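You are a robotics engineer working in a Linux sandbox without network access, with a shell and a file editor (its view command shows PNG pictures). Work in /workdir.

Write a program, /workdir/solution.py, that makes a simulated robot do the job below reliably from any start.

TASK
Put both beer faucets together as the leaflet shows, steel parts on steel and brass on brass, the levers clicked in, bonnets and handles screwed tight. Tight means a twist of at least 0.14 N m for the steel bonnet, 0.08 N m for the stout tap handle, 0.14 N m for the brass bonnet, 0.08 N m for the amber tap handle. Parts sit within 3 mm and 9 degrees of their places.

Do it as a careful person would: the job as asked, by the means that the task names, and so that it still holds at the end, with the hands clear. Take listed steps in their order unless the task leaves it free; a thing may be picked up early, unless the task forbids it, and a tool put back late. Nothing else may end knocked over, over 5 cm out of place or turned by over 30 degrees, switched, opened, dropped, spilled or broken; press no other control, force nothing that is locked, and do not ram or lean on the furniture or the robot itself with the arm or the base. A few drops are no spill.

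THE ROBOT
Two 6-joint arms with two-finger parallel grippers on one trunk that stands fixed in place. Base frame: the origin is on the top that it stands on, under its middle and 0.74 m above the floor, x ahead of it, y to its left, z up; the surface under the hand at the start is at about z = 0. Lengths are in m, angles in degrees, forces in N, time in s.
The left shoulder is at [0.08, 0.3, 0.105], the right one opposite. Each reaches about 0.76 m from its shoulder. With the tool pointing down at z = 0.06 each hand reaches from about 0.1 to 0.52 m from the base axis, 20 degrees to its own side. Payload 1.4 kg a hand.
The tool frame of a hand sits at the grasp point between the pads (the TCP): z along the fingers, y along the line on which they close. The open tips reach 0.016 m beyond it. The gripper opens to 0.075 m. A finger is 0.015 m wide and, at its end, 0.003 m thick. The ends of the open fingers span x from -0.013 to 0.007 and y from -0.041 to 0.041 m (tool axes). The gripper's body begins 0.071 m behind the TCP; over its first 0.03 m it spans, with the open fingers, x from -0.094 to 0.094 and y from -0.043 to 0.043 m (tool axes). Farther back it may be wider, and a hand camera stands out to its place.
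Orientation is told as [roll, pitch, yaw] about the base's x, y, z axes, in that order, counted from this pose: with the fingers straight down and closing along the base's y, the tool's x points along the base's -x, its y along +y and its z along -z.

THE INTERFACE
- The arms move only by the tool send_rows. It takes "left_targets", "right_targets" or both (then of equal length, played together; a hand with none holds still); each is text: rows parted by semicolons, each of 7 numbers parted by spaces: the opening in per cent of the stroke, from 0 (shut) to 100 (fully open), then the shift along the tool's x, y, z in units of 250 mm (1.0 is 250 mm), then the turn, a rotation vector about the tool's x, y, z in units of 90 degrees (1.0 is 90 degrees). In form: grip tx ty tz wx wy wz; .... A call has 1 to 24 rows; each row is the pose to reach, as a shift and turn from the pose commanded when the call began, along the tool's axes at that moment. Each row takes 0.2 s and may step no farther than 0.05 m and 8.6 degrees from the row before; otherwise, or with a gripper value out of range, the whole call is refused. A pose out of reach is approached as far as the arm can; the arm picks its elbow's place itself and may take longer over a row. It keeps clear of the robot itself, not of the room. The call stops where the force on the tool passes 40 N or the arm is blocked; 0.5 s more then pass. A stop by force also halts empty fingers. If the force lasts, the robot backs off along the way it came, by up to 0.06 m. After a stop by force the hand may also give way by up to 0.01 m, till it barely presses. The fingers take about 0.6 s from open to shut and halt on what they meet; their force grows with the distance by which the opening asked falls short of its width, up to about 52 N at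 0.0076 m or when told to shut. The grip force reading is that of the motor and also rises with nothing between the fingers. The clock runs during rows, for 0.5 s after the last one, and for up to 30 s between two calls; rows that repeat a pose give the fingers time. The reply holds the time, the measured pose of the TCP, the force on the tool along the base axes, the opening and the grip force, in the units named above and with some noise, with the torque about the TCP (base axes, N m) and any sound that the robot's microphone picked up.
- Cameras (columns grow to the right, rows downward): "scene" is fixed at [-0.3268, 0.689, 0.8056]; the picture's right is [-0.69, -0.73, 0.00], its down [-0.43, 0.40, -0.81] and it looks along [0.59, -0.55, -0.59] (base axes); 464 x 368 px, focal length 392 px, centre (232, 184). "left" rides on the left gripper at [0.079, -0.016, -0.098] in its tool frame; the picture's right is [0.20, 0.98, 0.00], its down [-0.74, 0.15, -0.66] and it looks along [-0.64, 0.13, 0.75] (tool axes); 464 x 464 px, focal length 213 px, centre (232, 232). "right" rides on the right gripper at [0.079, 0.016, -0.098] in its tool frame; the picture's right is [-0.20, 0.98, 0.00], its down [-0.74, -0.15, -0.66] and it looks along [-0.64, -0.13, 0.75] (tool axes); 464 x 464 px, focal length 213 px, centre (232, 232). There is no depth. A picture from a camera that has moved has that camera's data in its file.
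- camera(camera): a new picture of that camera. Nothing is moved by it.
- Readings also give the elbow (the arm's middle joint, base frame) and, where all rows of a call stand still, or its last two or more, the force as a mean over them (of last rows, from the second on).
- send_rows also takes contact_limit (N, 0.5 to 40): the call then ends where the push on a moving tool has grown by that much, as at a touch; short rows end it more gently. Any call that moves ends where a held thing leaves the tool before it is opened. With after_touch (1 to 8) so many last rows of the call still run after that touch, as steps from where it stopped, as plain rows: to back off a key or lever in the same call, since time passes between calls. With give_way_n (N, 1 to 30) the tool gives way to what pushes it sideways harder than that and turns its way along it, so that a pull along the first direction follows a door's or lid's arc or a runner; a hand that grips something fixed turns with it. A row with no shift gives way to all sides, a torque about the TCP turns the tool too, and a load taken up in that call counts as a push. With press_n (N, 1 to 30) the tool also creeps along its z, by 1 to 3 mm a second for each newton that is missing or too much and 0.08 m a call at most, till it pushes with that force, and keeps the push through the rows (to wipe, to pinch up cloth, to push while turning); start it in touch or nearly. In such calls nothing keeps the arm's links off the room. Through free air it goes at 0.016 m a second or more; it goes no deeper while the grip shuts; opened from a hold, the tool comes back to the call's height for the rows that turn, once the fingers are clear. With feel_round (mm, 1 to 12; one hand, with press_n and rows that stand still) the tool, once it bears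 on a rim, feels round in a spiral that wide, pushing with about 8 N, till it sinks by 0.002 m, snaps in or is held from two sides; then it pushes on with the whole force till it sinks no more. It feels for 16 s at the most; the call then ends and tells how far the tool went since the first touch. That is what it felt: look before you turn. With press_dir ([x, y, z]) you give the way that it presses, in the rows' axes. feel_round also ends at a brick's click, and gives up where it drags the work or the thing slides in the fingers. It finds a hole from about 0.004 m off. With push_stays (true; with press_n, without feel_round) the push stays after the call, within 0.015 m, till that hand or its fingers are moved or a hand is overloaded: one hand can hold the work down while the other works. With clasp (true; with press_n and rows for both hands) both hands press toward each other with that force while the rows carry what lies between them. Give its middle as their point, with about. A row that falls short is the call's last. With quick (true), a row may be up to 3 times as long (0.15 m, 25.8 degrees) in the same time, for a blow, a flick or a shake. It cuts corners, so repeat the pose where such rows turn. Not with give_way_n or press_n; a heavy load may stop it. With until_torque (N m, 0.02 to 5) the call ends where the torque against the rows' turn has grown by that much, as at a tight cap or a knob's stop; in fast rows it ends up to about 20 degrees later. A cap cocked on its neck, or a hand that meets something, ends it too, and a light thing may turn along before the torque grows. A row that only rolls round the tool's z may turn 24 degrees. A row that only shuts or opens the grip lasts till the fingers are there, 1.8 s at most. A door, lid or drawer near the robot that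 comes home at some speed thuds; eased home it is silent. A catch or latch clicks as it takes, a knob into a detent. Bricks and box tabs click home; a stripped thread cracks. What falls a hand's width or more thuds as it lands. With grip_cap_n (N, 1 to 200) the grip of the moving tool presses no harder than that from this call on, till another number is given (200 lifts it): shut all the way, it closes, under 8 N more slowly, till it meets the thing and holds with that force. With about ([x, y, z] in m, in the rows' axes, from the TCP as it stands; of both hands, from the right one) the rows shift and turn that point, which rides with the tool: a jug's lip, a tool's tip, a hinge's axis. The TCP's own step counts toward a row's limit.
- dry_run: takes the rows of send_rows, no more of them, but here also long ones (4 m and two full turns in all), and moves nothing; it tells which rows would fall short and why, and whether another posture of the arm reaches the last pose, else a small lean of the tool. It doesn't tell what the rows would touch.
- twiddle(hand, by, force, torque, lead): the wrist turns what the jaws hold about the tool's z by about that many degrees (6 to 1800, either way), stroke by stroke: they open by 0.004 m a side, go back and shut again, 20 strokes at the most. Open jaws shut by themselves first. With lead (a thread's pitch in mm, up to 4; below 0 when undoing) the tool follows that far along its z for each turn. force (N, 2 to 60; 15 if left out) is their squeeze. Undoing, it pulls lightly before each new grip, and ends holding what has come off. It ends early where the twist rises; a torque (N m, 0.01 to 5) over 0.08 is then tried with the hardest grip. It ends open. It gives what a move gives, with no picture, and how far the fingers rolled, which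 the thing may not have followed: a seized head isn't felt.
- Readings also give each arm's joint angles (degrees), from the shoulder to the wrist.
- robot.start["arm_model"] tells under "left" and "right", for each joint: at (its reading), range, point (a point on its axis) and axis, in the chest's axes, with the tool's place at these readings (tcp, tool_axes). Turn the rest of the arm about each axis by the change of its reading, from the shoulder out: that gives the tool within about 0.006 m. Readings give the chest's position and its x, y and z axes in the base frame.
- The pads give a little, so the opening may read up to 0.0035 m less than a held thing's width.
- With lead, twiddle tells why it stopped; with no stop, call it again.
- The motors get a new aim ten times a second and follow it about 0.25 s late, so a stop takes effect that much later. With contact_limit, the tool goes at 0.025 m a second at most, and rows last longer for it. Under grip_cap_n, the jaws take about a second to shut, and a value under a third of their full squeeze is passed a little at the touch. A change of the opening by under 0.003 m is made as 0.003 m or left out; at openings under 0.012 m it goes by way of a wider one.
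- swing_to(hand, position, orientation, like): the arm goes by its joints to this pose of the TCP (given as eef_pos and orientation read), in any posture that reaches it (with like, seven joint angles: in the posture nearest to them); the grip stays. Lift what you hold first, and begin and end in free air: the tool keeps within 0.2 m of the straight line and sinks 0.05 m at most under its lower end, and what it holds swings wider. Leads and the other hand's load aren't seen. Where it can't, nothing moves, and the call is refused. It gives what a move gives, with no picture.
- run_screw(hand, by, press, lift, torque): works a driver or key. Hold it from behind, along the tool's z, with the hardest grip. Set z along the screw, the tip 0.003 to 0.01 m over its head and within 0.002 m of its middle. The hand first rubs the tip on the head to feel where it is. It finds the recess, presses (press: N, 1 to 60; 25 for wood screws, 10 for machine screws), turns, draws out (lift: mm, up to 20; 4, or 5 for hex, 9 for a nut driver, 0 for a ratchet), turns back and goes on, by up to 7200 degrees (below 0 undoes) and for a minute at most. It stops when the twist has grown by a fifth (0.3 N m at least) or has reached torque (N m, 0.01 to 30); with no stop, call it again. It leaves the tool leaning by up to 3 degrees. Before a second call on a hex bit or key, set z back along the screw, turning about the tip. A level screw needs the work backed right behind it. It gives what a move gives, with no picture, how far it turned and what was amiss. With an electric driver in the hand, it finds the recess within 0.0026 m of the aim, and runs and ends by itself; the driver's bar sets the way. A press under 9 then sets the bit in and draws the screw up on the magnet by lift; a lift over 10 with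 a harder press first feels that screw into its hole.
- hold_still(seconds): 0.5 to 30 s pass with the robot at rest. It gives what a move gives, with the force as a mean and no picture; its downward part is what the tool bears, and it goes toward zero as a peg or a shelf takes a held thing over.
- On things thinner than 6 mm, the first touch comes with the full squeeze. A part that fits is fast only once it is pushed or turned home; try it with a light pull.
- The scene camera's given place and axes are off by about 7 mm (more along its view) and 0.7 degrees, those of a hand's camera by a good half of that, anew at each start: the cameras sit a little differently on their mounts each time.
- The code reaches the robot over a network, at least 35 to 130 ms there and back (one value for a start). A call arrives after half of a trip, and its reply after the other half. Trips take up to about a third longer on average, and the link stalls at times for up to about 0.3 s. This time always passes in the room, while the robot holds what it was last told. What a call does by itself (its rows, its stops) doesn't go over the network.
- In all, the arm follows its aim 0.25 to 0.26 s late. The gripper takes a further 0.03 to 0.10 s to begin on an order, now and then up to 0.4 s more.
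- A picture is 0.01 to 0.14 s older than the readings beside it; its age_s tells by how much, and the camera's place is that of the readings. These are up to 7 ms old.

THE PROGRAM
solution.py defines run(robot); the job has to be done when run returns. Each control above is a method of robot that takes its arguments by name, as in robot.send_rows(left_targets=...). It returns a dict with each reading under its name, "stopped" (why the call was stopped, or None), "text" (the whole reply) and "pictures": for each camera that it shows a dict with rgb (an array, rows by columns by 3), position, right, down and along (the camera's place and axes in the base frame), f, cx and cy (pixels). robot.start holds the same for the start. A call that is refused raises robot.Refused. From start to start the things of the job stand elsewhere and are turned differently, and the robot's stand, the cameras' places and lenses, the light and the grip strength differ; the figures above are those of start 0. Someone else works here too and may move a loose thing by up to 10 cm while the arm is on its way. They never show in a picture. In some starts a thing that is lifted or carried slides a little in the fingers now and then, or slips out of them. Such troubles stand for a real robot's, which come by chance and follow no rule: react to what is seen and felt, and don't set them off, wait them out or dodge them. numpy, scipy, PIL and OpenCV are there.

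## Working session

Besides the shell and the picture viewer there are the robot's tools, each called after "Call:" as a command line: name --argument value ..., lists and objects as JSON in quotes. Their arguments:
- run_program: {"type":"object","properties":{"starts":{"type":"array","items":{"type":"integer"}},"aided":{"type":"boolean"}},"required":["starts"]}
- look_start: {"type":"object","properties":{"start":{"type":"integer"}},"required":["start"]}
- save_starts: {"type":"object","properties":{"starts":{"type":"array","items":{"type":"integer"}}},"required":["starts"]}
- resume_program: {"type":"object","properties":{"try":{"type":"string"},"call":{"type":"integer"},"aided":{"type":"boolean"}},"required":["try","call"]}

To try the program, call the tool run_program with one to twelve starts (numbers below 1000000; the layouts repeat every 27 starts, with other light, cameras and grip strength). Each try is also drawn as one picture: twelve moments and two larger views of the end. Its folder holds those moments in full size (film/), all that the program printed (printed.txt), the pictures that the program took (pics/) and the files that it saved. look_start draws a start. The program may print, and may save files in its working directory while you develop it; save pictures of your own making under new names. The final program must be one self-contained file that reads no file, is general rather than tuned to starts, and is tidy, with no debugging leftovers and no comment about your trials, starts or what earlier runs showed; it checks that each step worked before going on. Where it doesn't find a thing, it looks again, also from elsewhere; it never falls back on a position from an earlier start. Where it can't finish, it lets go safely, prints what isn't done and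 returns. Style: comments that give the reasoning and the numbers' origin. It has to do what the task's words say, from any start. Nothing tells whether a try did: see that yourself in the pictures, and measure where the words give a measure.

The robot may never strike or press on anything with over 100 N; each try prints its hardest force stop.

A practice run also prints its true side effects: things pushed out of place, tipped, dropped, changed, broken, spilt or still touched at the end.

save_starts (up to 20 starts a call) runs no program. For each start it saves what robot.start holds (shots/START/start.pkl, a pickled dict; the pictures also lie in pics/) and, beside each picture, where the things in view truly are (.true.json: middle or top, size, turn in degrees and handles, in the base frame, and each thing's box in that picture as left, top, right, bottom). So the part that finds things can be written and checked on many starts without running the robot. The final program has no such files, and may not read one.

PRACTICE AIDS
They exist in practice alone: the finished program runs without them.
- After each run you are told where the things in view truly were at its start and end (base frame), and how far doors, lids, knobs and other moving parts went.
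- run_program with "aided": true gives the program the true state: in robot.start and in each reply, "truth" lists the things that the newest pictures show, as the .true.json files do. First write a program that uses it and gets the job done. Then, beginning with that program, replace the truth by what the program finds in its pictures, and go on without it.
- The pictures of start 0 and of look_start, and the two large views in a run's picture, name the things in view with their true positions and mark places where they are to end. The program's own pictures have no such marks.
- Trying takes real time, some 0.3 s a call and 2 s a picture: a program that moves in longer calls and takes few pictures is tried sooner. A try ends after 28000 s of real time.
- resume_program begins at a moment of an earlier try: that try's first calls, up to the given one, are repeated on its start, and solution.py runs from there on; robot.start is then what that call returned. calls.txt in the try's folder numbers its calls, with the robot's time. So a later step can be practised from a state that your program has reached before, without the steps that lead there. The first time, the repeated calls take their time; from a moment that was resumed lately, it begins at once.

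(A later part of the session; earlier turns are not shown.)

```bash
cd /workdir; cat src/j_job.py src/k_run.py
```

```text
# ======================================================================================
# The job
# ======================================================================================

# Where to try next when a part catches on the mouth (mm; first along the hand's facing,
# the way that its camera judges worst). The fits and their chamfers allow about 1.3 mm.
OFFSETS = np.array([(0, 0), (1.8, 0), (-1.8, 0), (0, 1.8), (0, -1.8), (3.3, 1.2), (-3.3, -1.2),
                    (-2.7, 2), (2.7, -2), (1, 3.4), (-1, -3.4), (5, 0), (-5, 0)]) * MM


class Thread:
    """How a part is screwed on: holds to run it down, and holds for its last, firm turns.

    Those are made with `grip` and `load` (N; along the hand's facing and up), and have to
    meet `twist` (N m). The faucet takes the load at `pivot` above its rim.
    """

    def __init__(self, running_holds, firm_holds, grip, load, twist, pivot):
        self.running_holds, self.firm_holds, self.grip = running_holds, firm_holds, grip
        self.load, self.twist, self.pivot = np.array([load[0], 0, load[1]]), twist, pivot


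THREAD_LENGTH = 1120 * DEG  # both threads take three turns
BONNET_HOLDS = [Hold.from_end(lean * DEG, 4 * MM) for lean in (22, 15, 30)]
THREADS = {
    # The pads slip on a bonnet at 0.012 N m for each N of grip, which spares its thread.
    BONNET: Thread(BONNET_HOLDS, BONNET_HOLDS, 30, (0, -1.5), 0.19, 0),
    # A lever spins in its seat at about 0.06 N m, which is all that its handle then gets.
    # Leant on the bonnet it stands 0.016 N m more for each N; of the side load asked, half
    # goes into the give of hand and lever. The light pull lifts the handle off the collar, so
    # that the twist that the wrist feels is the thread's own.
    HANDLE: Thread([Hold.from_side(lean * DEG, 65 * MM, 9 * MM) for lean in (60, 50, 70, 85)],
                   [Hold.from_end(lean * DEG, 78 * MM) for lean in (32, 38, 45)],
                   52, (9, 3), 0.1, -11 * MM)}


class Job:
    def __init__(self, robot):
        self.scene = Scene(robot)
        self.room, self.arms = self.scene.room, self.scene.arms
        self.hands = Hands(self.scene)
        self.planner = self.hands.planner
        self.faucets = []

    def look_over(self):
        scene = self.scene
        views = scene.calibrate()
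        place, axes = stand_frame(scene.calibration.stand)
        self.faucets = [Faucet("steel", "stout", place + axes @ NECK_RIM),
                        Faucet("brass", "amber", place + axes @ (NECK_RIM * [1, -1, 1]))]
        scene.take_stock(scene.survey(TABLE_SPOTS, views))

    def part_for(self, kind, faucet):
        owner = {"seat": ("first", "second"), "cup": ("first", "second"), "handle": (faucet.beer,)}
        names = [f"{name} {kind}" for name in owner.get(kind, (faucet.metal,))]
        parts = [part for part in self.scene.parts if part.name in names and part.faucet in (None, faucet)]
        return min(parts, key=lambda part: -1 if part.faucet else np.inf if part.foot is None
                   else level_distance(part.foot, faucet.rim))

    def bring_over(self, faucet, screwed):
        """Carries the part in hand over its faucet. Gives the hand's facing there."""
        hands = self.hands
        arm, part, fitting = hands.arm, hands.part, FITTINGS[hands.part.shape]
        for _ in range(8):
            comfort = self.planner.ways_on(arm, hands.hold, part, faucet, hands.width)
            # The middle of a free range is the surest; a screw wants room to turn clockwise.
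            merit = sum(np.roll(np.maximum(comfort, 0), k) for k in range(-2, 9 if screwed else 3))
            k = np.where(comfort > 0, merit * np.sqrt(np.maximum(comfort, 0)), -1).argmax()
            if comfort[k] <= 0:
                break
            tcp, axes = hands.hold.tool(faucet.at(fitting.end + 4 * MM), FACINGS[k])
            arrived = hands.approach(arm, tcp, axes, (fitting.top - fitting.end + 11 * MM) * UP)
            hands.check_grip()
            if arrived:
                return FACINGS[k]
        raise Trouble(f"the {part.name} can't be brought over the {faucet.metal} faucet")

    def lower(self, faucet, facing):
        """Lowers the part in hand into the neck or over the lever, feeling for the opening."""
        hands = self.hands
        arm, fitting = hands.arm, FITTINGS[hands.part.shape]
        probe = min(7 * MM, fitting.mouth - fitting.end)

        def pose(height, offset):
            return hands.hold.tool(faucet.at(height) + turn(2, facing) @ np.r_[offset, 0], facing)

        def reached():
            return hands.hold.part_pose(arm)[0][2] - faucet.rim[2]

        def hover(height, offset):
            arm.glide(*pose(height + 3.5 * MM, offset), 3 * MM)
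            arm.settle(*pose(height + 3.5 * MM, offset), hands.hold.foot, 0.5 * MM)

        def sink(height, offset, enough, push):
            # Aiming 2.5 mm too low presses with about 1 N.
            arm.glide(*pose(height - 2.5 * MM, offset), 2 * MM)
            log("sink", offset / MM, turn(2, -facing) @ (hands.hold.part_pose(arm)[0] - faucet.rim) / MM)
            if reached() > enough:
                arm.play(arm.pushing(arm.motors_for(*pose(reached(), offset)), -push * UP) + DITHER)
                log("shake", turn(2, -facing) @ (hands.hold.part_pose(arm)[0] - faucet.rim) / MM)

        watched = hands.part.shape is HANDLE and hands.post_watch() and hands.watch()
        if fitting.mouth - fitting.end < 10 * MM and not watched:
            # So short a way in can only be told from a touch beside the opening.
            beside = np.array([0, 6 * MM])
            hover(fitting.top + 2 * MM, beside)
            sink(fitting.mouth - 3.5 * MM, beside, np.inf, 0)
            hands.note(hands.hold.slid(fitting.mouth - reached()))
            arm.shift(5 * MM * UP)
        depths, enough = [], 0.5 * probe
        for k in range(len(OFFSETS) + 1):
            if k == len(OFFSETS):
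                # A ring that stands out little from the fingertips can't sink far: go by the contrast.
                enough = max(max(depths) - 0.3 * MM, np.median(depths) + 0.7 * MM, 0.3 * probe)
            offset = OFFSETS[k if k < len(OFFSETS) else np.argmax(depths)]
            hover(fitting.mouth if k else fitting.top, offset)
            sink(fitting.mouth - probe, offset, fitting.mouth - enough, 2.5)
            # A handle pivots easily in the jaws, and may go down beside the lever.
            beside = (watched and hands.watch()
                      and level_distance(hands.hold.part_pose(arm)[0], faucet.rim) > 5 * MM)
            depths.append(0 if beside else fitting.mouth - reached())
            if depths[-1] > enough:
                break
            arm.shift((fitting.mouth + 4 * MM - reached()) * UP)
            hands.check_grip()
        else:
            raise Trouble(f"the {hands.part.name} won't go on")
        if fitting.end < fitting.mouth - probe and hands.part.shape is not LEVER:
            sink(fitting.end, OFFSETS[0], fitting.end + 2 * MM, 3.5)
        hands.check_grip()
        self.room.park(self.arms[-arm.side])

    def lodge(self, faucet, facing):
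        """Presses the lever in hand down to its catch. Let go any higher, it might topple out."""
        arm, hold = self.hands.arm, self.hands.hold
        goal = faucet.at(FITTINGS[LEVER].end)
        # Its ball binds in the neck till pushed with some 4 N, under which the arm gives by 2.5 mm.
        for push, offset in zip((4, 6, 8, 8, 8, 8), OFFSETS[[0, 0, 2, 1, 3, 4]]):
            aims = arm.motors_for(*hold.tool(goal + turn(2, facing) @ np.r_[offset, 0], facing))
            arm.play(arm.pushing(aims, -push * UP) + DITHER)
            log("lodge", push, turn(2, -facing) @ (hold.part_pose(arm)[0] - faucet.rim) / MM)
            if push > 4 and hold.part_pose(arm)[0][2] < goal[2] - 1 * MM:
                break

    def let_go(self, faucet, height):
        hands = self.hands
        arm, part, hold = hands.arm, hands.part, hands.hold
        hands.forget()
        part.faucet = faucet
        self.scene.put(part, faucet.at(height))
        self.withdraw(arm, hold, hands.width + 10 * MM, faucet)

    def withdraw(self, arm, hold, opening, faucet):
        tcp, axes = arm.pose()
        tops = [part.foot[2] + part.shape.length for part in self.scene.parts if part.faucet is faucet]
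        way = -40 * MM * axes[:, 2] if hold.lean > 40 * DEG else np.maximum(
            max(tops + [faucet.rim[2]]) + 25 * MM - tcp[2], 20 * MM) * unit(UP - axes[:, 2])
        self.hands.back_off(arm, opening, way)

    def regrip(self, part, holds, width, sweep, load=0 * UP, sink=0.0):
        """Sets open jaws round a part on a faucet. Gives the arm, the hold and the free facings.

        They span up to `sweep`, clockwise, and leave room to push with `load` and to `sink`.
        """
        faucet, height, opening = part.faucet, part.foot[2] - part.faucet.rim[2], width + 11 * MM
        for _ in range(8):
            options = []
            for arm in self.arms.values():
                for rank, hold in enumerate(holds):
                    heights = height + np.array([-sink, 4 * MM])
                    comfort = self.planner.at_faucet(arm, hold, faucet, heights, opening, [part.name])
                    aims = arm.pushing(arm.motors_for(*hold.tool(part.foot, FACINGS)),
                                       turn(2, FACINGS) @ load)
                    comfort[joint_room(aims) < 3 * DEG] = -1
                    facings, ease = best_run(comfort, sweep)
                    nearness = level_distance(arm.pose()[0], faucet.rim) < 0.1
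                    if len(facings) > 3:
                        options.append((len(facings) + 5 * ease - rank + 2 * nearness, arm, hold, facings))
            if not options:
                break
            _, arm, hold, facings = max(options, key=lambda option: option[0])
            middle = facings[len(facings) // 2]
            tcp, axes = hold.tool(part.foot, middle)
            if self.hands.approach(arm, tcp, axes, -45 * MM * axes[:, 2], opening):
                arm.glide(tcp, axes)
                arm.settle(tcp, axes, TIP_CORNERS.mean(0), 0.8 * MM)
                self.stroke(arm, hold, part.foot, middle, facings[0])
                return arm, hold, facings
        raise Trouble(f"no hand can get at the {part.name} on its faucet")

    def click(self, part):
        """Stands a lever upright in its neck, and presses it straight down till it snaps in."""
        faucet, fitting = part.faucet, FITTINGS[LEVER]
        # Wide jaws catch it even if it has toppled by 20 mm, and right it one way at a time.
        holds = [Hold.from_end(lean * DEG, 32 * MM) for lean in (22, 29, 36)]
        arm, hold, facings = self.regrip(part, holds, 45 * MM, 90 * DEG, [0, 0, -28], 10 * MM)
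        opening = arm.opening
        arm.shut(10)
        arm.open(opening)
        self.stroke(arm, hold, part.foot, facings[0], facings[-1])
        arm.settle(*hold.tool(part.foot, facings[-1]), TIP_CORNERS.mean(0), 0.8 * MM)
        self.take_hold(arm, hold, part, 45)
        start, pushes = arm.motors.copy(), [0]
        arm.heard.clear()
        # The catch takes at 15 to 18 N.
        for push in (8, 12, 15, 18, 21, 24, 28):
            arm.play([arm.pushing(start, -force * UP) for force in np.linspace(pushes[-1], push, 4)])
            pushes.append(push)
            log("push", push, (hold.part_pose(arm)[0] - faucet.rim) / MM, arm.heard[-1])
            if "snap" in "".join(arm.heard):
                break
        clicked = "snap" in "".join(arm.heard)
        arm.relax()
        if clicked:
            self.scene.put(part, faucet.at(fitting.home))
        self.withdraw(arm, hold, 24 * MM, faucet)
        if not clicked:
            raise Trouble(f"the {part.name} didn't click")

    def stroke(self, arm, hold, foot, first, last, load=0 * UP):
        """Swings the hand about a part's axis, from one facing to another."""
        facings = np.linspace(first, last, int(abs(last - first) / (5.5 * DEG)) + 2)[1:]
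        arm.trace(*hold.tool(foot, facings), turn(2, facings) @ load)

    def take_hold(self, arm, hold, part, force):
        """Shuts the jaws on a part on a faucet, which has to be there."""
        faucet, width = part.faucet, width_at(part.shape, hold)
        arm.shut(force)
        if not grips(arm, width):
            self.withdraw(arm, hold, width + 12 * MM, faucet)
            part.faucet = None
            raise Lost(part, "has left its faucet", faucet.rim)

    def run_down(self, part, angle):
        """Turns a part down its thread by this angle, with a grip so light that it slips at the end."""
        thread = THREADS[part.shape]
        arm, hold, facings = self.regrip(part, thread.running_holds, 2 * part.shape.radius, 150 * DEG)
        opening = arm.opening
        while True:
            self.take_hold(arm, hold, part, 20)
            self.stroke(arm, hold, part.foot, facings[0], facings[-1], -1.5 * UP)
            angle -= facings[0] - facings[-1]
            log(f"left {angle / DEG:.0f} width {arm.width / MM:.1f}", arm.heard[-1])
            arm.play([arm.motors_for(*hold.tool(part.foot, facings[-1]))] * 2, opening)
            if angle < 0:
                break
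            self.stroke(arm, hold, part.foot, facings[-1], facings[0])
        self.withdraw(arm, hold, opening, part.faucet)

    def tighten(self, part):
        """Gives a part short firm turns; tells whether it stood the twist through two of them."""
        thread = THREADS[part.shape]
        arm, hold, facings = self.regrip(part, thread.firm_holds, 2 * part.shape.radius, 45 * DEG,
                                         thread.load)
        opening, stops, twists = arm.opening, np.linspace(facings[0], facings[-1], 7), []

        def felt_stroke(load):
            felt = []
            for first, last in zip(stops, stops[1:]):
                self.stroke(arm, hold, part.foot, first, last, load)
                felt.append(arm.twist(part.faucet.at(thread.pivot), last))
            return np.mean(felt[1:])

        while True:
            # The same stroke with open jaws tells how much of the reading is the joints' friction.
            idle = felt_stroke(0 * UP)
            self.stroke(arm, hold, part.foot, facings[-1], facings[0])
            self.take_hold(arm, hold, part, thread.grip)
            arm.lean_on(turn(2, facings[0]) @ thread.load)
            twists.append(felt_stroke(thread.load) - idle)
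            log("twists", np.array(twists), f"idle {idle:.2f} {arm.name} lean {hold.lean / DEG:.0f}", facings[[0, -1]] / DEG, "".join(arm.heard[-8:]))
            hook("twist", self, part)
            tight = np.sum(np.array(twists) > thread.twist) >= 2
            # A thread that has turned so freely twice is far from its end.
            if tight or len(twists) == (4 if max(twists) > 0.7 * thread.twist else 2):
                break
            arm.relax()
            arm.open(opening)
            self.stroke(arm, hold, part.foot, facings[-1], facings[0])
        self.withdraw(arm, hold, opening, part.faucet)
        return tight

    def straighten(self, part):
        """Stands a handle upright: its lever stays wherever it is left within some 3 degrees."""
        arm, hold, facings = self.regrip(part, THREADS[HANDLE].running_holds, 2 * HANDLE.radius, 90 * DEG)
        opening, ends, aim = arm.opening, facings[[0, -1]], part.foot
        for _ in range(5):
            # The jaws centre it along one line at a time, and the camera judges one at a time.
            for before, facing in (ends[[0, 0]], ends):
                self.stroke(arm, hold, part.foot, before, facing)
                self.take_hold(arm, hold, part, 15)
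                arm.settle(*hold.tool(aim, facing), TIP_CORNERS.mean(0), 0.6 * MM)
                arm.open(opening)
            views = [arm.look()]
            self.stroke(arm, hold, part.foot, ends[1], ends[0])
            views.append(arm.look())
            foot, axis, _ = part.fit(views, part.foot, UP, 1.5 * MM, 2 * DEG, (8, 5, 3, 2, 1.5),
                                     by_paint=False)
            miss = (foot + HANDLE.length / 2 * axis - part.foot) * [1, 1, 0]
            off, aim = np.linalg.norm(miss), aim - 0.6 * miss
            log(f"straight {off / MM:.1f}", (foot - part.foot) / MM, axis / DEG, _)
            hook("straight", self, part, views, foot, axis)
            if off < 1.2 * MM:
                break
        self.withdraw(arm, hold, opening, part.faucet)
        if off > 3 * MM:
            raise Trouble(f"the {part.name} stands {off / MM:.0f} mm off")

    def screw(self, part):
        """Screws a part that stands on its thread tight."""
        faucet, fitting = part.faucet, FITTINGS[part.shape]
        self.scene.put(part, faucet.at((fitting.end + fitting.home) / 2))
        for angle in (THREAD_LENGTH, np.pi, 2 * np.pi, THREAD_LENGTH):
            self.run_down(part, angle)
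            self.scene.put(part, faucet.at(fitting.home))
            if self.tighten(part):
                return
        raise Trouble(f"the {part.name} won't come tight")

    def place(self, part, faucet):
        self.hands.fetch(part, faucet)
        fitting = FITTINGS[part.shape]
        facing = self.bring_over(faucet, part.shape is HANDLE)
        hook("over", self, faucet)
        self.lower(faucet, facing)
        if part.shape is LEVER:
            self.lodge(faucet, facing)
        if part.shape is HANDLE:
            self.start_thread(faucet, facing)
        self.let_go(faucet, fitting.end if part.shape in (LEVER, BONNET, HANDLE) else fitting.home)

    def start_thread(self, faucet, facing):
        """Turns the handle in hand as far as there is room, so that it stands when let go."""
        hands = self.hands
        comfort = self.planner.ways_on(hands.arm, hands.hold, hands.part, faucet, hands.width)
        ahead = np.roll(comfort, -1 - abs(FACINGS - facing).argmin())[::-1]
        room = np.argmin(np.r_[ahead[1:9] > 0.12, False]) * 7.5 * DEG
        self.stroke(hands.arm, hands.hold, faucet.at(FITTINGS[HANDLE].end), facing, facing - room, -2 * UP)

    def search(self, kind, faucet):
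        """The part for this step. If it isn't known where, looks again, also under the rods."""
        scene = self.scene
        if self.part_for(kind, faucet).foot is None:
            scene.take_stock(scene.survey(TABLE_SPOTS))
        # A rod that lies on another part is raised by it.
        for rod in sorted((part for part in scene.loose_parts() if part.is_rod),
                          key=lambda rod: rod.shape.radius + scene.support(rod.middle()) - rod.middle()[2]):
            if self.part_for(kind, faucet).foot is None and rod.foot is not None:
                place = rod.middle()
                if self.hands.move_aside(rod):
                    scene.look_round(place)
        part = self.part_for(kind, faucet)
        if part.foot is None:
            raise Trouble(f"the {part.name} can't be found")
        return part

    def fit(self, kind, faucet):
        """Does one step of the leaflet on one faucet, or what is left of it."""
        part = self.search(kind, faucet)
        if part.faucet is None:
            self.place(part, faucet)
        if part.shape is LEVER:
            self.click(part)
        if part.shape in THREADS:
            self.screw(part)

    def finish(self, faucet):
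        """Leaves a faucet's handle upright; comes last, when no more work can nudge it."""
        if self.part_for("handle", faucet).faucet is None:
            self.fit("handle", faucet)
        self.straighten(self.part_for("handle", faucet))

    def insist(self, step, *arguments):
        """Tries a step till it is done, clearing up after each mishap. Tells whether it is."""
        for _ in range(10):
            try:
                if self.hands.part:
                    self.hands.get_free()
                step(*arguments)
                return True
            except Trouble as trouble:
                print(f"Mishap: {trouble}.")
                hook("mishap", self, trouble)
                self.recover(trouble)
        return False

    def recover(self, trouble):
        """Empties and frees both hands, and looks for a part that got lost."""
        for _ in range(3):
            try:
                self.hands.get_free()
                if isinstance(trouble, Lost):
                    self.scene.put(trouble.part, None)
                    self.scene.look_round(trouble.place)
                return
            except Trouble as further:
                print(f"Mishap: {further}.")
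                trouble = further if isinstance(further, Lost) else trouble


def best_run(comfort, sweep):
    """The longest clockwise run of free FACINGS within `sweep`, and its least comfort."""
    count = round(sweep / (7.5 * DEG)) + 1
    runs = [np.roll(comfort[::-1], k + 1)[:count] for k in range(len(comfort))]
    runs = [run[:np.argmin(np.r_[run > 0.12, False])] for run in runs]
    k = max(range(len(runs)), key=lambda k: (len(runs[k]), runs[k].min(initial=1), runs[k].sum()))
    return FACINGS[k] - 7.5 * DEG * np.arange(len(runs[k])), runs[k].min(initial=1)


def width_at(shape, hold):
    """How wide a part is where the pads take it."""
    return 2 * shape.radius_at(hold.gap() + np.arange(0, 15, 3) * MM).max()


LEAFLET = ("seat", "lever", "cup", "bonnet", "collar", "handle")  # each on both faucets in turn


def run(robot):
    job, undone = Job(robot), {}
    if not job.insist(job.look_over):
        print("Not done: nothing is fitted, as the table couldn't be made out.")
    for kind in LEAFLET:
        for faucet in job.faucets:
            if faucet in undone or not job.insist(job.fit, kind, faucet):
                undone.setdefault(faucet, []).append(kind)
    for faucet in job.faucets:
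        if faucet not in undone and not job.insist(job.finish, faucet):
            undone[faucet] = ["standing the handle upright"]
    for arm in job.arms.values():
        job.insist(job.room.park, arm)
    for faucet in job.faucets:
        print(f"Not done on the {faucet.metal} faucet: {', '.join(undone[faucet])}." if faucet in undone
              else f"The {faucet.metal} faucet is put together.")
```

```bash
cd /workdir; cat src/g_scene.py src/f_find.py
```

```text
# ======================================================================================
# The scene: looking at the table, and keeping track of what lies where
# ======================================================================================

BALL = unit(np.array([way for way in np.ndindex(3, 3, 3) if way != (1, 1, 1)]) - 1.0)
# Everything within the arms' working reach, up to the cards.
TABLE_SPOTS = np.stack(np.meshgrid(np.arange(-0.01, 0.535, 0.015), np.arange(-0.465, 0.47, 0.015),
                                   [0.005]), -1).reshape(-1, 3)
TABLE_EDGE = Solid.box((-0.2, -0.7, 0), (-0.035, 0.7, 0.03))
FOUND = 0.27  # contrast along an outline: parts show 0.35 to 0.9, chance fits stay under 0.2


class Scene:
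    def __init__(self, robot):
        self.robot = robot
        self.arms = {side: Arm(robot, side) for side in (1, -1)}
        self.room = Room(self.arms)
        self.calibration = Calibration(self.arms)
        self.parts = make_parts()
        self.mats = {1: None, -1: None}
        self.cards, self.boards = [], []
        # Until they are seen, the stand and the cards get all the room that they might take.
        self.room.solids["stand"] = [Solid.box((0.13, -0.21, 0), (0.42, 0.21, 0.135))]
        self.room.solids["cards"] = [Solid.box((0.45, -0.7, 0), (0.8, 0.7, 0.3))]

    def put(self, part, foot, axis=UP):
        """Records where a part is; a foot of None says that this isn't known."""
        part.foot, part.axis = foot, axis
        self.room.solids[part.name] = [] if foot is None else part.solids()

    def loose_parts(self):
        return [part for part in self.parts if part.faucet is None and part.foot is not None]

    def snapshot(self, arm):
        view = arm.look()
        view.postures = {side: (other.motors.copy(), other.width) for side, other in self.arms.items()}
        return view

    def prepare(self, view):
        """Masks what hides the table in a view, and sorts its colours."""
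        self.arms[view.side].repose(view)
        fixed = self.room.solids["robot"] + self.room.solids["stand"]
        bodies = [hull for solid in fixed for hull in [solid.hull(1.5 * MM)]
                  if hull[:, 2].max() > LITTER]
        bodies += [card_solid(card).hull(3 * MM) for card in self.cards]
        for side, (motors, width) in view.postures.items():
            places, radii = self.room.balls(self.arms[side], motors, width, NO_LOAD)
            keep = np.arange(len(radii)) < 8 if side == view.side else radii > 3 * MM
            bodies += list(places[keep, None] + 1.1 * radii[keep, None, None] * BALL)
        view.blocked |= view.silhouette(bodies)
        self.mats[view.side] = paint(view, self.mats[view.side])
        plate, tray, *rest = self.room.solids["stand"]
        repaint(view, [plate] + self.boards[::3], [tray] + self.robot_feet(),
                rest + self.boards[1::3] + self.boards[2::3])
        return view

    def look(self, arm):
        return self.prepare(self.snapshot(arm))

    def calibrate(self):
        """Has each hand camera view the stand from a dozen unlike postures. Gives the views."""
        room, calibration, views = self.room, self.calibration, []
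        for arm in self.arms.values():
            calibration.measure_mount(arm, [arm.posed(self.robot.start["pictures"][arm.name])])
            arm.follow([arm.motors_for(np.array([0.33, 0.3 * arm.side, 0.15]), tool_axes(0, 10 * DEG))])
        for arm in self.arms.values():
            own, good = [], 0
            for _ in range(24):
                if good == 0:
                    postures, eyes = room.viewpoints(arm, np.array([0.3, 0, 0.1]), (0.28, 0.33),
                                                     (25 * DEG, 55 * DEG), margin=0.03)
                    merit = -abs(postures - arm.motors).max(1) - 5 * (eyes[:, 2] < 0.28)
                else:
                    middle = stand_frame(calibration.stand)[0] + 0.07 * UP
                    postures, eyes = room.viewpoints(arm, middle, (0.17, 0.30), (10 * DEG, 60 * DEG))
                    merit = -0.25 * abs(postures - arm.motors).max(1)
                if own:
                    # The first steps are small, so that the model so far still finds the edges.
                    used = np.array([view.motors for view in own])
                    novelty = np.linalg.norm(postures[:, None] - used, axis=-1).min(1)
                    merit += np.minimum(novelty, 0.5 if good < 3 else np.inf) * (1 if good else 3)
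                if not room.visit(arm, postures, merit):
                    continue
                own.append(self.snapshot(arm))
                reaches = (10, 7, 5, 3, 2, 1.5) if good < 4 else (4, 3, 2, 1.5)
                if calibration.sight(own[-1], good == 0, reaches):
                    good += 1
                    if good in (3, 12):
                        calibration.measure_mount(arm, own)
                    calibration.solve()
                    room.solids["stand"] = [solid.moved(*stand_frame(calibration.stand))
                                            for solid in stand_solids()]
                if good == 12:
                    break
            if good < 7:
                raise Trouble(f"the {arm.name} camera can't make out the faucet stand")
            views += own
            room.park(arm)
        return [self.prepare(view) for view in views]

    def survey(self, spots, views=()):
        """Adds views till each spot was seen from two sides, as far as the arms can manage."""
        room, views = self.room, list(views)
        others = [name for name in room.solids if name not in ("robot", "stand")]
        spots = spots[room.distance(spots, others) > 12 * MM]
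        tries = np.zeros(len(spots))

        def ways_from(view):
            way = view.place - spots
            distance = np.linalg.norm(way, axis=1)
            good = (view.shows(view.pixels(spots), 8) & (distance < 0.36)
                    & (way[:, 2] > 0.55 * distance) & (way @ view.axes[:, 2] < -0.02))
            return np.where(good[:, None], unit(way), np.nan)

        ways = [np.full(spots.shape, np.nan)] + [ways_from(view) for view in views]
        for arm in self.arms.values():
            for _ in range(25):
                count = np.isfinite(ways).all(-1).sum(0)
                mean = np.nansum(ways, 0) / np.maximum(count, 1)[:, None]
                spread = np.sqrt(np.nansum((ways - mean)**2, (0, 2)))
                need = 0.5 * (count == 0) + 0.5 * ramp(spread, 0.35, 0)
                need *= (need > 0.15) & (tries < 2) & (spots[:, 1] * arm.side > -0.03)
                if not need.any():
                    break
                needy = np.flatnonzero(need)
                nearness = np.exp(-(level_distance(spots[needy, None], spots[needy]) / 0.09)**2)
                k = needy[(nearness @ need[needy]).argmax()]
                tries[level_distance(spots, spots[k]) < 0.025] += 1
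                room.park(self.arms[-arm.side])
                if self.view_from_afar(arm, spots[k], [way[k] for way in ways], others):
                    views.append(self.look(arm))
                    ways.append(ways_from(views[-1]))
        return views

    def view_from_afar(self, arm, spot, earlier_ways, ignore):
        postures, eyes = self.room.viewpoints(arm, spot, (0.2, 0.3), (0, 45 * DEG), 8000)
        clear = self.room.in_sight(arm, postures, eyes, spot, ignore)
        postures, ways = postures[clear], unit(eyes[clear] - spot)
        novelty = np.linalg.norm(ways[:, None] - np.nan_to_num(earlier_ways, nan=9), axis=-1).min(1)
        return self.room.visit(arm, postures, np.minimum(novelty, 0.6) - 0.3 * np.arccos(ways[:, 2])
                               - 0.1 * abs(postures - arm.motors).max(1))

    def take_stock(self, views):
        """Finds the cards, the boards and all parts that aren't on a faucet."""
        map_ = Map(views)
        place, axes = find_robot(map_)
        log("robot", place / MM, azimuth(axes[:, 0]) / DEG)
        self.room.solids["robot"] = [solid.moved(place, axes) for solid in robot_solids()]
        self.cards = self.cards or find_cards(map_)
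        if self.cards:
            self.room.solids["cards"] = [card_solid(card) for card in self.cards]
        self.boards = sum(find_boards(map_, self.room.solids["stand"] + self.robot_feet() + self.cards), [])
        self.room.solids["boards"] = self.boards
        for part in self.loose_parts():
            self.put(part, None)
        self.find_missing(Map([self.prepare(view) for view in views]))

    def robot_feet(self):
        return [solid for solid in self.room.solids["robot"] if solid.hull()[:, 2].min() < 0.01]

    def support(self, point):
        """The height of the mat, or of the low fixture that lies at this point."""
        column = point * [1, 1, 0] + np.arange(0, LITTER, 0.5 * MM)[:, None] * UP
        inside = self.room.distance(column, [part.name for part in self.parts]) < 0.1 * MM
        return column[inside, 2].max(initial=0)

    def find_missing(self, map_):
        dark = self.robot_feet() + self.room.solids["stand"]
        for part in self.parts:
            if part.foot is None and part.faucet is None:
                known = self.cards + [TABLE_EDGE] + [solid for other in self.loose_parts()
                                                     for solid in other.solids()]
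                alike = dark if PAINTS.index("black") in part.paints else []
                contrast, foot, axis = find_part(map_, part, known, alike, self.support)
                log("find", part.name, f"{contrast:.2f}", None if foot is None else foot / MM, axis)
                if contrast > FOUND:
                    self.put(part, foot, axis)

    def look_round(self, middle):
        """Finds anew what lies round a place, after a part wasn't there or one was in the way."""
        # A part may have been moved by 0.1 m, and reaches up to 0.05 m from its middle.
        map_ = Map(self.survey(TABLE_SPOTS[level_distance(TABLE_SPOTS, middle) < 0.15]))
        for part in self.loose_parts():
            views = map_.best_views(part.middle(), 4)
            if level_distance(part.middle(), middle) < 0.11 and views and not self.refit(part, views[::-1]):
                self.put(part, None)
        self.find_missing(map_)

    def close_views(self, arm, part):
        """Two near pictures of a part from directions well apart."""
        middle, views = part.middle(), []
        nearest = 0.09 + part.is_rod * part.shape.length / 3
        for extra in (0.05, 0.05, 0.15, 0.15):
            postures, eyes = self.room.viewpoints(arm, middle, (nearest, nearest + extra),
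                                                  (15 * DEG, 50 * DEG), 20000, 12 * MM)
            clear = self.room.in_sight(arm, postures, eyes, middle + 4 * MM * UP, [part.name])
            postures, eyes = postures[clear], eyes[clear]
            merit = -np.linalg.norm(eyes - middle, axis=1) - 0.02 * abs(postures - arm.motors).max(1)
            for view in views:
                merit += 0.1 * np.linalg.norm(unit(eyes - middle) - unit(view.place - middle), axis=1)
            if self.room.visit(arm, postures, merit):
                views.append(self.look(arm))
            if len(views) == 2:
                break
        return views

    def refit(self, part, views, reaches=(12, 8, 5, 3, 2, 1.5), ground=None, either_way=False):
        """Refines a part's pose; tells whether the last view, and most others, still show it.

        `ground` is the height at which the table was felt.
        """
        guesses, sink = [(part.foot, part.axis)], 2 * MM
        if not part.is_rod:
            # From views close together the height is unsure, but a ring stands on the ground.
            ground, sink = (self.support(part.middle()), 1.2 * MM) if ground is None else (ground, 0.1 * MM)
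            guesses = [(part.foot + (ground - part.lowest()) * UP, part.axis)]
        elif either_way:
            guesses.append((part.foot + part.shape.length * part.axis, -part.axis))
        spread = [5 * MM, 5 * MM, sink], 5 * DEG * part.is_rod
        # The arm's model errs by about 1 mm between postures; the last view's is the one to work in.
        slack = np.r_[[1 * MM] * (len(views) - 1), 0.4 * MM]
        foot, axis, contrasts = max((part.fit(views, *guess, *spread, reaches, slack=slack)
                                     for guess in guesses), key=lambda fit: np.nansum(fit[2]))
        seen = contrasts[np.isfinite(contrasts)]
        log("refit", part.name, (foot - part.foot) / MM, contrasts)
        if not len(seen) or np.median(seen) < FOUND or seen[-1] < 0.6 * FOUND:
            return False
        self.put(part, foot, axis)
        return True


# ======================================================================================
# Finding things. Colours are judged against the green mat in the same picture, which
# takes out each camera's exposure and colour cast.
# ======================================================================================

GREY_FROM_MAT = np.array([0.2, 0.12])  # log red/green and blue/green of anything colourless
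PAINTS = ("grey", "white", "black", "brass", "red", "blue")


def ramp(x, zero, one):
    return np.clip((x - zero) / (one - zero), 0, 1)


def paint(view, mat):
    """Gives the view a share of each paint for each pixel; returns the mat's log colour."""
    logs = np.log(blurred(view.rgb, 0.5) + 8)
    light, tint = logs[..., 1], logs[..., ::2] - logs[..., 1:2]
    pixels = np.stack(np.meshgrid(*[np.arange(4.0, side, 6) for side in light.shape[::-1]]), -1)
    on_table = level_distance(view.on_level(pixels, 0), STAND_GUESS) < 0.5
    colours = sample(np.dstack([light, tint]), pixels[on_table & view.shows(pixels)])
    if mat is None:
        colours = colours[(colours[:, 1] < -0.07) & (colours[:, 2] < -0.05)]
    else:
        colours = colours[np.linalg.norm(colours[:, 1:] - mat[1:], axis=1) < 0.07]
    if len(colours) > 150:
        mat = np.median(colours, 0)
    elif mat is None:
        raise Trouble("the mat isn't in view")
    light, tint = light - mat[0], tint - mat[1:]
    red, blue = tint[..., 0], tint[..., 1]
    # The ramps run from the mat's and grey's scatter to the lower quartile of each material.
    paints = {"brass": ramp(-blue, 0.08, 0.5), "blue": ramp(blue - red, 0.1, 0.65),
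              "red": ramp(red, 0.35, 0.8) * ramp(blue, -0.4, -0.25)}
    paints["grey"] = (ramp(tint @ GREY_FROM_MAT / (GREY_FROM_MAT @ GREY_FROM_MAT), 0.1, 0.9)
                      * ramp(sum(paints.values()), 0.5, 0))
    paints["white"] = paints["grey"] * ramp(light, -0.1, 0.2)
    paints["black"] = paints["grey"] * ramp(light, -0.05, -0.7)
    view.paints = np.dstack([255 * paints[name] for name in PAINTS]).astype(np.uint8)
    return mat


def repaint(view, bright, dark, marks):
    """Tells grey parts from the colourless fixtures that they lie on, given as solids.

    On a dark one a part is what isn't black. On a bright one it is what has fine shading,
< truncated lines 279-332 >
...eye = (view.place - foot) @ axes
        spacing = 1.5 * np.linalg.norm(eye) / view.f
        edges = (self.shape.horizon(eye, axes[2], spacing) if self.mirrors
                 else self.shape.edges(eye, spacing))
        # In a picture of its own paint a part is bright; in full colour any step will do.
        return Edges(edges.points, edges.tangents, edges.outward, 0 if view.rgb.ndim == 3 else -1)

    def fit(self, views, foot, axis, shifts, turns, reaches, frame=np.eye(3), by_paint=True,
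            slack=()):
        """Refines a pose. Gives it with the contrast (0 to 1) along its outline in each view.

        `shifts` and `turns` are the pose's spreads along and about the axes of `frame`;
        `slack` is the spread of each camera's own place.
        """
        if by_paint:
            views = [view.showing(100 * self.share(view.paints)) for view in views]
        pivot = self.shape.length / 2 * UP
        middle, start = foot + pivot[2] * axis, axes_about(axis)

        def pose(x):
            axes = from_rotvec(frame @ x[3:6]) @ start
            return middle + frame @ x[:3] - axes @ pivot, axes

        def placed(edges, x, k):
            place, axes = pose(x)
            if len(slack):
                place = place + views[k].axes[:, :2] @ x[7 + 2 * k:9 + 2 * k]
            # Blur swells or shrinks an outline all round; x[6] takes that up.
            return Edges(edges.points + x[6] * edges.outward, edges.tangents, edges.outward,
                         edges.polarity).moved(place, axes)

        def model(x):
            return [(view, None, placed(edges, x, k),
                     lambda y, k=k, edges=edges: views[k].pixels(placed(edges, y, k).points))
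                    for k, view in enumerate(views) for edges in [self.outline(view, *pose(x))]]

        spread = np.r_[np.ones(3) * shifts, np.ones(3) * turns + 1e-5, 0.15 * MM, np.repeat(slack, 2)]
        x = fit_edges(model, spread, reaches).x
        contrasts = [contrast_along(view, *edges.in_picture(view)) for view, _, edges, _ in model(x)]
        return pose(x)[0], pose(x)[1][:, 2], np.array(contrasts)

    def seek(self, views, foot, axis, frame):
        """Like fit, against any background, for a part that may have slid or pivoted in the jaws.

        It is sought within 9 mm and 18 degrees in the x-z plane of `frame`.
        """
        middle, best = foot + self.shape.length / 2 * axis, (-np.inf, foot, axis)
        slides = np.stack(np.meshgrid(np.arange(-9, 9.1, 1.2), 0, np.arange(-9, 9.1, 1.2)), -1)
        slides = slides.reshape(-1, 3) * MM @ frame.T
        for angle in np.arange(-18, 18.1, 1.5) * DEG:
            turned = from_rotvec(angle * frame[:, 1]) @ axis
            place, axes = middle - self.shape.length / 2 * turned, axes_about(turned)
            # Of outlines that show alike, the one nearer to the old pose is the likelier.
            scores = -0.1 * abs(angle) - 3 * np.linalg.norm(slides, axis=1)
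            for view in views:
                edges = self.outline(view, place, axes).moved(place, axes)[::2]
                scores += np.nan_to_num(contrast_along(
                    view, view.pixels(edges.points + slides[:, None]), edges.in_picture(view)[1]))
            best = max(best, (scores.max(), place + slides[scores.argmax()], turned),
                       key=lambda pose: pose[0])
        return self.fit(views, *best[1:], 2 * MM, 2 * DEG, (3, 2, 1.5, 1.5), by_paint=False)


def contrast_along(view, pixels, normals):
    """The mean step (0 to 1) across outlines; NaN where too little of one is in view."""
    seen = view.shows(pixels)
    step = sample(view.rgb, pixels - 1.2 * normals) - sample(view.rgb, pixels + 1.8 * normals)
    step = np.tanh(np.linalg.norm(step, axis=-1) / 50) if view.rgb.ndim == 3 else step / 100
    return (step * seen).sum(-1) / np.where(seen.mean(-1) > 0.3, seen.sum(-1), np.nan)


def make_parts():
    """The twelve parts, the larger of each colour first."""
    return [Part("amber handle", HANDLE, ("red", "brass")), Part("stout handle", HANDLE, ("black",)),
            Part("brass bonnet", BONNET, ("brass",)), Part("brass lever", LEVER, ("brass",)),
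            Part("brass collar", COLLAR, ("brass",)),
            Part("first cup", CUP, ("blue",)), Part("second cup", CUP, ("blue",)),
            Part("steel bonnet", BONNET, ("grey",), True), Part("steel lever", LEVER, ("grey",), True),
            Part("first seat", SEAT, ("grey",)), Part("second seat", SEAT, ("grey",)),
            Part("steel collar", COLLAR, ("grey",), True)]


class Map:
    """Paints on level planes, averaged over views. What lies in a plane adds up sharply."""

    CELL = 1.3 * MM
    CORNER, SIZE = np.array([-0.07, -0.54]), (831, 531)  # rows run along x, columns along y

    def __init__(self, views):
        self.views, self.levels = views, {}
        rows, columns = np.indices(self.SIZE[::-1])
        self.points = np.dstack([self.CORNER + self.CELL * np.dstack([rows, columns]), 0 * rows])

    def level(self, z):
        """The mean paints (0 to 255) in this plane, and how well each cell was seen."""
        if z not in self.levels:
            total = np.zeros(self.SIZE[::-1] + (len(PAINTS) + 1,), np.float32)
            for view in self.views:
                pixels = np.indices(view.blocked.shape)[::-1].transpose(1, 2, 0)
                steep = np.maximum(-view.rays(pixels)[..., 2], 0)
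                # Steep rays smear tall things least; near ones show most detail.
                weight = steep**7 * (0.25 / view.place[2])**3 * view.shows(pixels)
                layers = np.dstack([view.paints * weight[..., None], weight]).astype(np.float32)
                to_plane = np.c_[[0, self.CELL, 0], [self.CELL, 0, 0],
                                 np.r_[self.CORNER, z] - view.place]
                camera = np.c_[view.f * np.eye(3, 2), np.r_[view.centre, 1]] @ view.axes.T
                for first in (0, 4):
                    total[..., first:first + 4] += cv2.warpPerspective(
                        layers[..., first:first + 4], camera @ to_plane, self.SIZE,
                        flags=cv2.INTER_LINEAR | cv2.WARP_INVERSE_MAP)
            self.levels[z] = total[..., :-1] / np.maximum(total[..., -1:], 0.01), total[..., -1]
        return self.levels[z]

    def cells(self, points):
        return (points[:, 1::-1] - self.CORNER[::-1]) / self.CELL

    def footprint(self, solids, margin):
        mask = np.zeros(self.SIZE[::-1], np.uint8)
        for solid in solids:
            cells = self.cells(solid.hull(margin))
            cv2.fillConvexPoly(mask, cv2.convexHull((4 * cells).astype(np.int32)), 1, shift=2)
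        return mask > 0

    def match(self, image, depth, reach, yaws, count):
        """The best places and yaws for a footprint in an image of shares.

        depth(x, y) tells how far a point lies within the footprint. A match is filled inside
        and empty in a band around; cells that are NaN count as undecided.
        """
        undecided = np.isnan(image).astype(np.float32)
        image = np.nan_to_num(image, nan=0.35).astype(np.float32)
        side = int(reach / self.CELL) + 5
        x, y = self.CELL * (np.indices((2 * side + 1,) * 2) - side)
        best, best_yaw = np.full(image.shape, -1.0), np.zeros(image.shape)
        for yaw in yaws:
            inside = depth(x * np.cos(yaw) + y * np.sin(yaw), y * np.cos(yaw) - x * np.sin(yaw))
            core, band = inside > 0, (inside < -2 * MM) & (inside > -6 * MM)
            score = cv2.filter2D(image, -1, core / core.sum() - 0.7 * band / band.sum())
            score[cv2.filter2D(undecided, -1, core / core.sum()) > 0.7] = 0
            best_yaw[score > best] = yaw
            best = np.maximum(best, score)
        found = []
        for _ in range(count):
            cell = np.unravel_index(best.argmax(), best.shape)
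            found.append((best[cell], self.points[cell], best_yaw[cell]))
            best[level_distance(self.points, self.points[cell]) < max(reach, 12 * MM)] = -1
        return found

    def best_views(self, point, count):
        """Near views of the point, from directions as different as may be."""
        views = [view for view in self.views if view.shows(view.pixels(point), 10)
                 and (point - view.place) @ view.axes[:, 2] > 0]
        ways = np.array([view.place - point for view in views]).reshape(-1, 3)
        merit, chosen = np.sqrt(abs(unit(ways)[:, 2])) / np.linalg.norm(ways, axis=1), []
        for _ in range(min(count, len(views))):
            chosen.append(merit.argmax())
            merit *= np.minimum(np.linalg.norm(unit(ways) - unit(ways[chosen[-1]]), axis=1), 0.5)**0.3
        return [views[k] for k in chosen]


def rectangle(half):
    return lambda x, y: np.minimum(half[0] - abs(x), half[1] - abs(y))


def find_robot(map_):
    """The place and axes of the robot's fixed parts, from the dark plates under its arms.

    The calibrated frame hangs on the joints, and lies up to a centimetre off those plates.
    """
    paints, seen = map_.level(2 * MM)
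    black = np.where(seen < 0.01, np.nan, paints[..., PAINTS.index("black")] / 255)
    plates = []
    for expected in ARM_PLATE * [[1, 1, 1], [1, -1, 1]]:
        near = (abs(map_.points - expected) < ARM_PLATE_HALF + 25 * MM).all(-1)
        (score, middle, _), = map_.match(np.where(near, black, 0), rectangle(ARM_PLATE_HALF), 0.11,
                                         np.arange(-3, 4) * DEG, 1)
        plates.append(middle if score > 0.2 else expected)
    axes = turn(2, azimuth(plates[0] - plates[1]) - np.pi / 2)
    return np.mean(plates, 0) - ARM_PLATE[0] * axes[:, 0], axes


BOARD_HALF = np.array([60, 35, 5]) * MM


def find_boards(map_, known):
    """Solids for each drying board: its slab, its socket and its peg."""
    paints, _ = map_.level(10 * MM)
    white = paints[..., PAINTS.index("white")] / 255
    white[map_.footprint(known, 0)] = 0
    boards = []
    for score, middle, yaw in map_.match(white, rectangle(BOARD_HALF), 0.07,
                                         np.arange(0, 180, 2) * DEG, 2):
        if score > 0.45:
            # The socket's shaded bore tells that end from the peg's.
            ends = [middle + 30 * MM * heading(yaw + flip) for flip in (0, np.pi)]
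            socket, peg = sorted(ends, key=lambda end: white[
                level_distance(map_.points, end) < 13 * MM].mean())
            boards.append([Solid(middle + BOARD_HALF * UP, BOARD_HALF, turn(2, yaw)),
                           Solid.rod(socket, socket + 27 * MM * UP, 14 * MM),
                           Solid.rod(peg, peg + 27 * MM * UP, 6 * MM)])
    return boards


def find_cards(map_):
    """The footprints of the leaflet and the card, which stand at the table's far side."""
    paints, seen = map_.level(2 * MM)
    taken = ((paints[..., [0, 3, 4, 5]].sum(-1) > 150) & (seen > 0.01)).astype(np.uint8)
    taken = cv2.morphologyEx(taken, cv2.MORPH_CLOSE, np.ones((3, 3)))
    taken = cv2.morphologyEx(taken, cv2.MORPH_OPEN, disc(13))
    count, labels = cv2.connectedComponents(taken)
    cards = []
    for label in range(1, count):
        points = map_.points[labels == label]
        if points[:, 0].max() < 0.58:  # a board or the stand: cards run on past the map's edge
            continue
        hull = points[cv2.convexHull(points[:, :2].astype(np.float32), returnPoints=False)[:, 0]]
        sides = np.roll(hull, -1, 0) - hull
        # Going round the hull anticlockwise, its front runs toward -y.
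        front = (-sides[:, 1] - abs(sides[:, 0])).argmax()
        axes = turn(2, azimuth(sides[front]) + np.pi / 2)
        local = (points - hull[front]) @ axes
        across = local[local[:, 0] < 0.04, 1]
        low, high = across.min() - 0.01, across.max() + 0.01
        low, high = (low, high + 0.3) if hull[front, 1] > 0 else (low - 0.3, high)
        cards.append(Solid.box((0, low, 0), (0.3, high, 2 * MM)).moved(hull[front], axes))
    return cards


def card_solid(footprint):
    """The room that a card takes: 0.3 m high, and leaning back by more than 15 degrees."""
    depth, width, _ = footprint.half
    return Solid.box((0, -width, 0), (0.3, width, 0.31)).moved(
        footprint.middle - depth * footprint.axes[:, 0], footprint.axes @ turn(1, 15 * DEG))


def find_part(map_, part, known, alike, support):
    """The best pose for this part outside the known solids, led by its contrast.

    The solids in `alike` have its paint themselves; support(point) is the height of the ground.
    """
    shape, guesses = part.shape, []
    alike = map_.footprint(alike, 1.5 * MM)
    heights = {HANDLE: (13, 22), LEVER: (9, 17)}.get(shape, shape.length / MM + np.array([0, 12]))
    for z in np.round(heights) * MM:
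        paints, seen = map_.level(z)
        image = part.share(paints)
        image[(seen < 0.01) | alike | map_.footprint(known, 1.5 * MM)] = np.nan
        if part.is_rod:
            def depth(x, y):
                return np.minimum(shape.radius_at(x + shape.length / 2) - abs(y) - 0.8 * MM,
                                  shape.length / 2 - abs(x))
            found = map_.match(image, depth, shape.length / 2, np.arange(0, 360, 6) * DEG, 3)
            guesses += [(score, middle + (z - 2 * MM) * UP - shape.length / 2 * axis, axis)
                        for score, middle, yaw in found for axis in (heading(yaw), -heading(yaw))]
        else:
            def depth(x, y):
                off = np.hypot(x, y)
                return np.where(off < 5 * MM, -1 * MM, shape.radius - off)
            guesses += [(score, middle + support(middle) * UP, UP)
                        for score, middle, _ in map_.match(image, depth, shape.radius, [0], 5)
                        if abs(support(middle) + shape.length - z) < 6 * MM]
    best = (0.0, None, None)
    enough = max([0.12] + [0.4 * guess[0] for guess in guesses if not part.doubts])
    for score, foot, axis in guesses:
        views = map_.best_views(foot + shape.length / 2 * axis, 6)
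        if score > enough and views:
            spread = (4 * MM, 6 * DEG) if part.is_rod else ([2 * MM, 2 * MM, 0.5 * MM], 0)
            foot, axis, contrasts = part.fit(views, foot, axis, *spread, (4, 3, 3, 2, 1.5))
            spine = foot + np.linspace(0, shape.length, 9)[:, None] * axis
            if all(solid.distance(spine[4]) > 0 for solid in known):
                # An outline that a fixture of the same paint could lend it counts half; so
                # does one sunk in the table, or one that a close look didn't bear out before.
                lent = sample(alike.astype(np.float32), map_.cells(spine)).mean()
                flaws = (lent**2 + (part.lying(foot, axis).lowest() < -3.5 * MM)
                         + sum(level_distance(spine[4], place) < 15 * MM for place in part.doubts))
                best = max(best, (np.median(np.nan_to_num(contrasts)) / 2**flaws, foot, axis),
                           key=lambda pose: pose[0])
    return best
```

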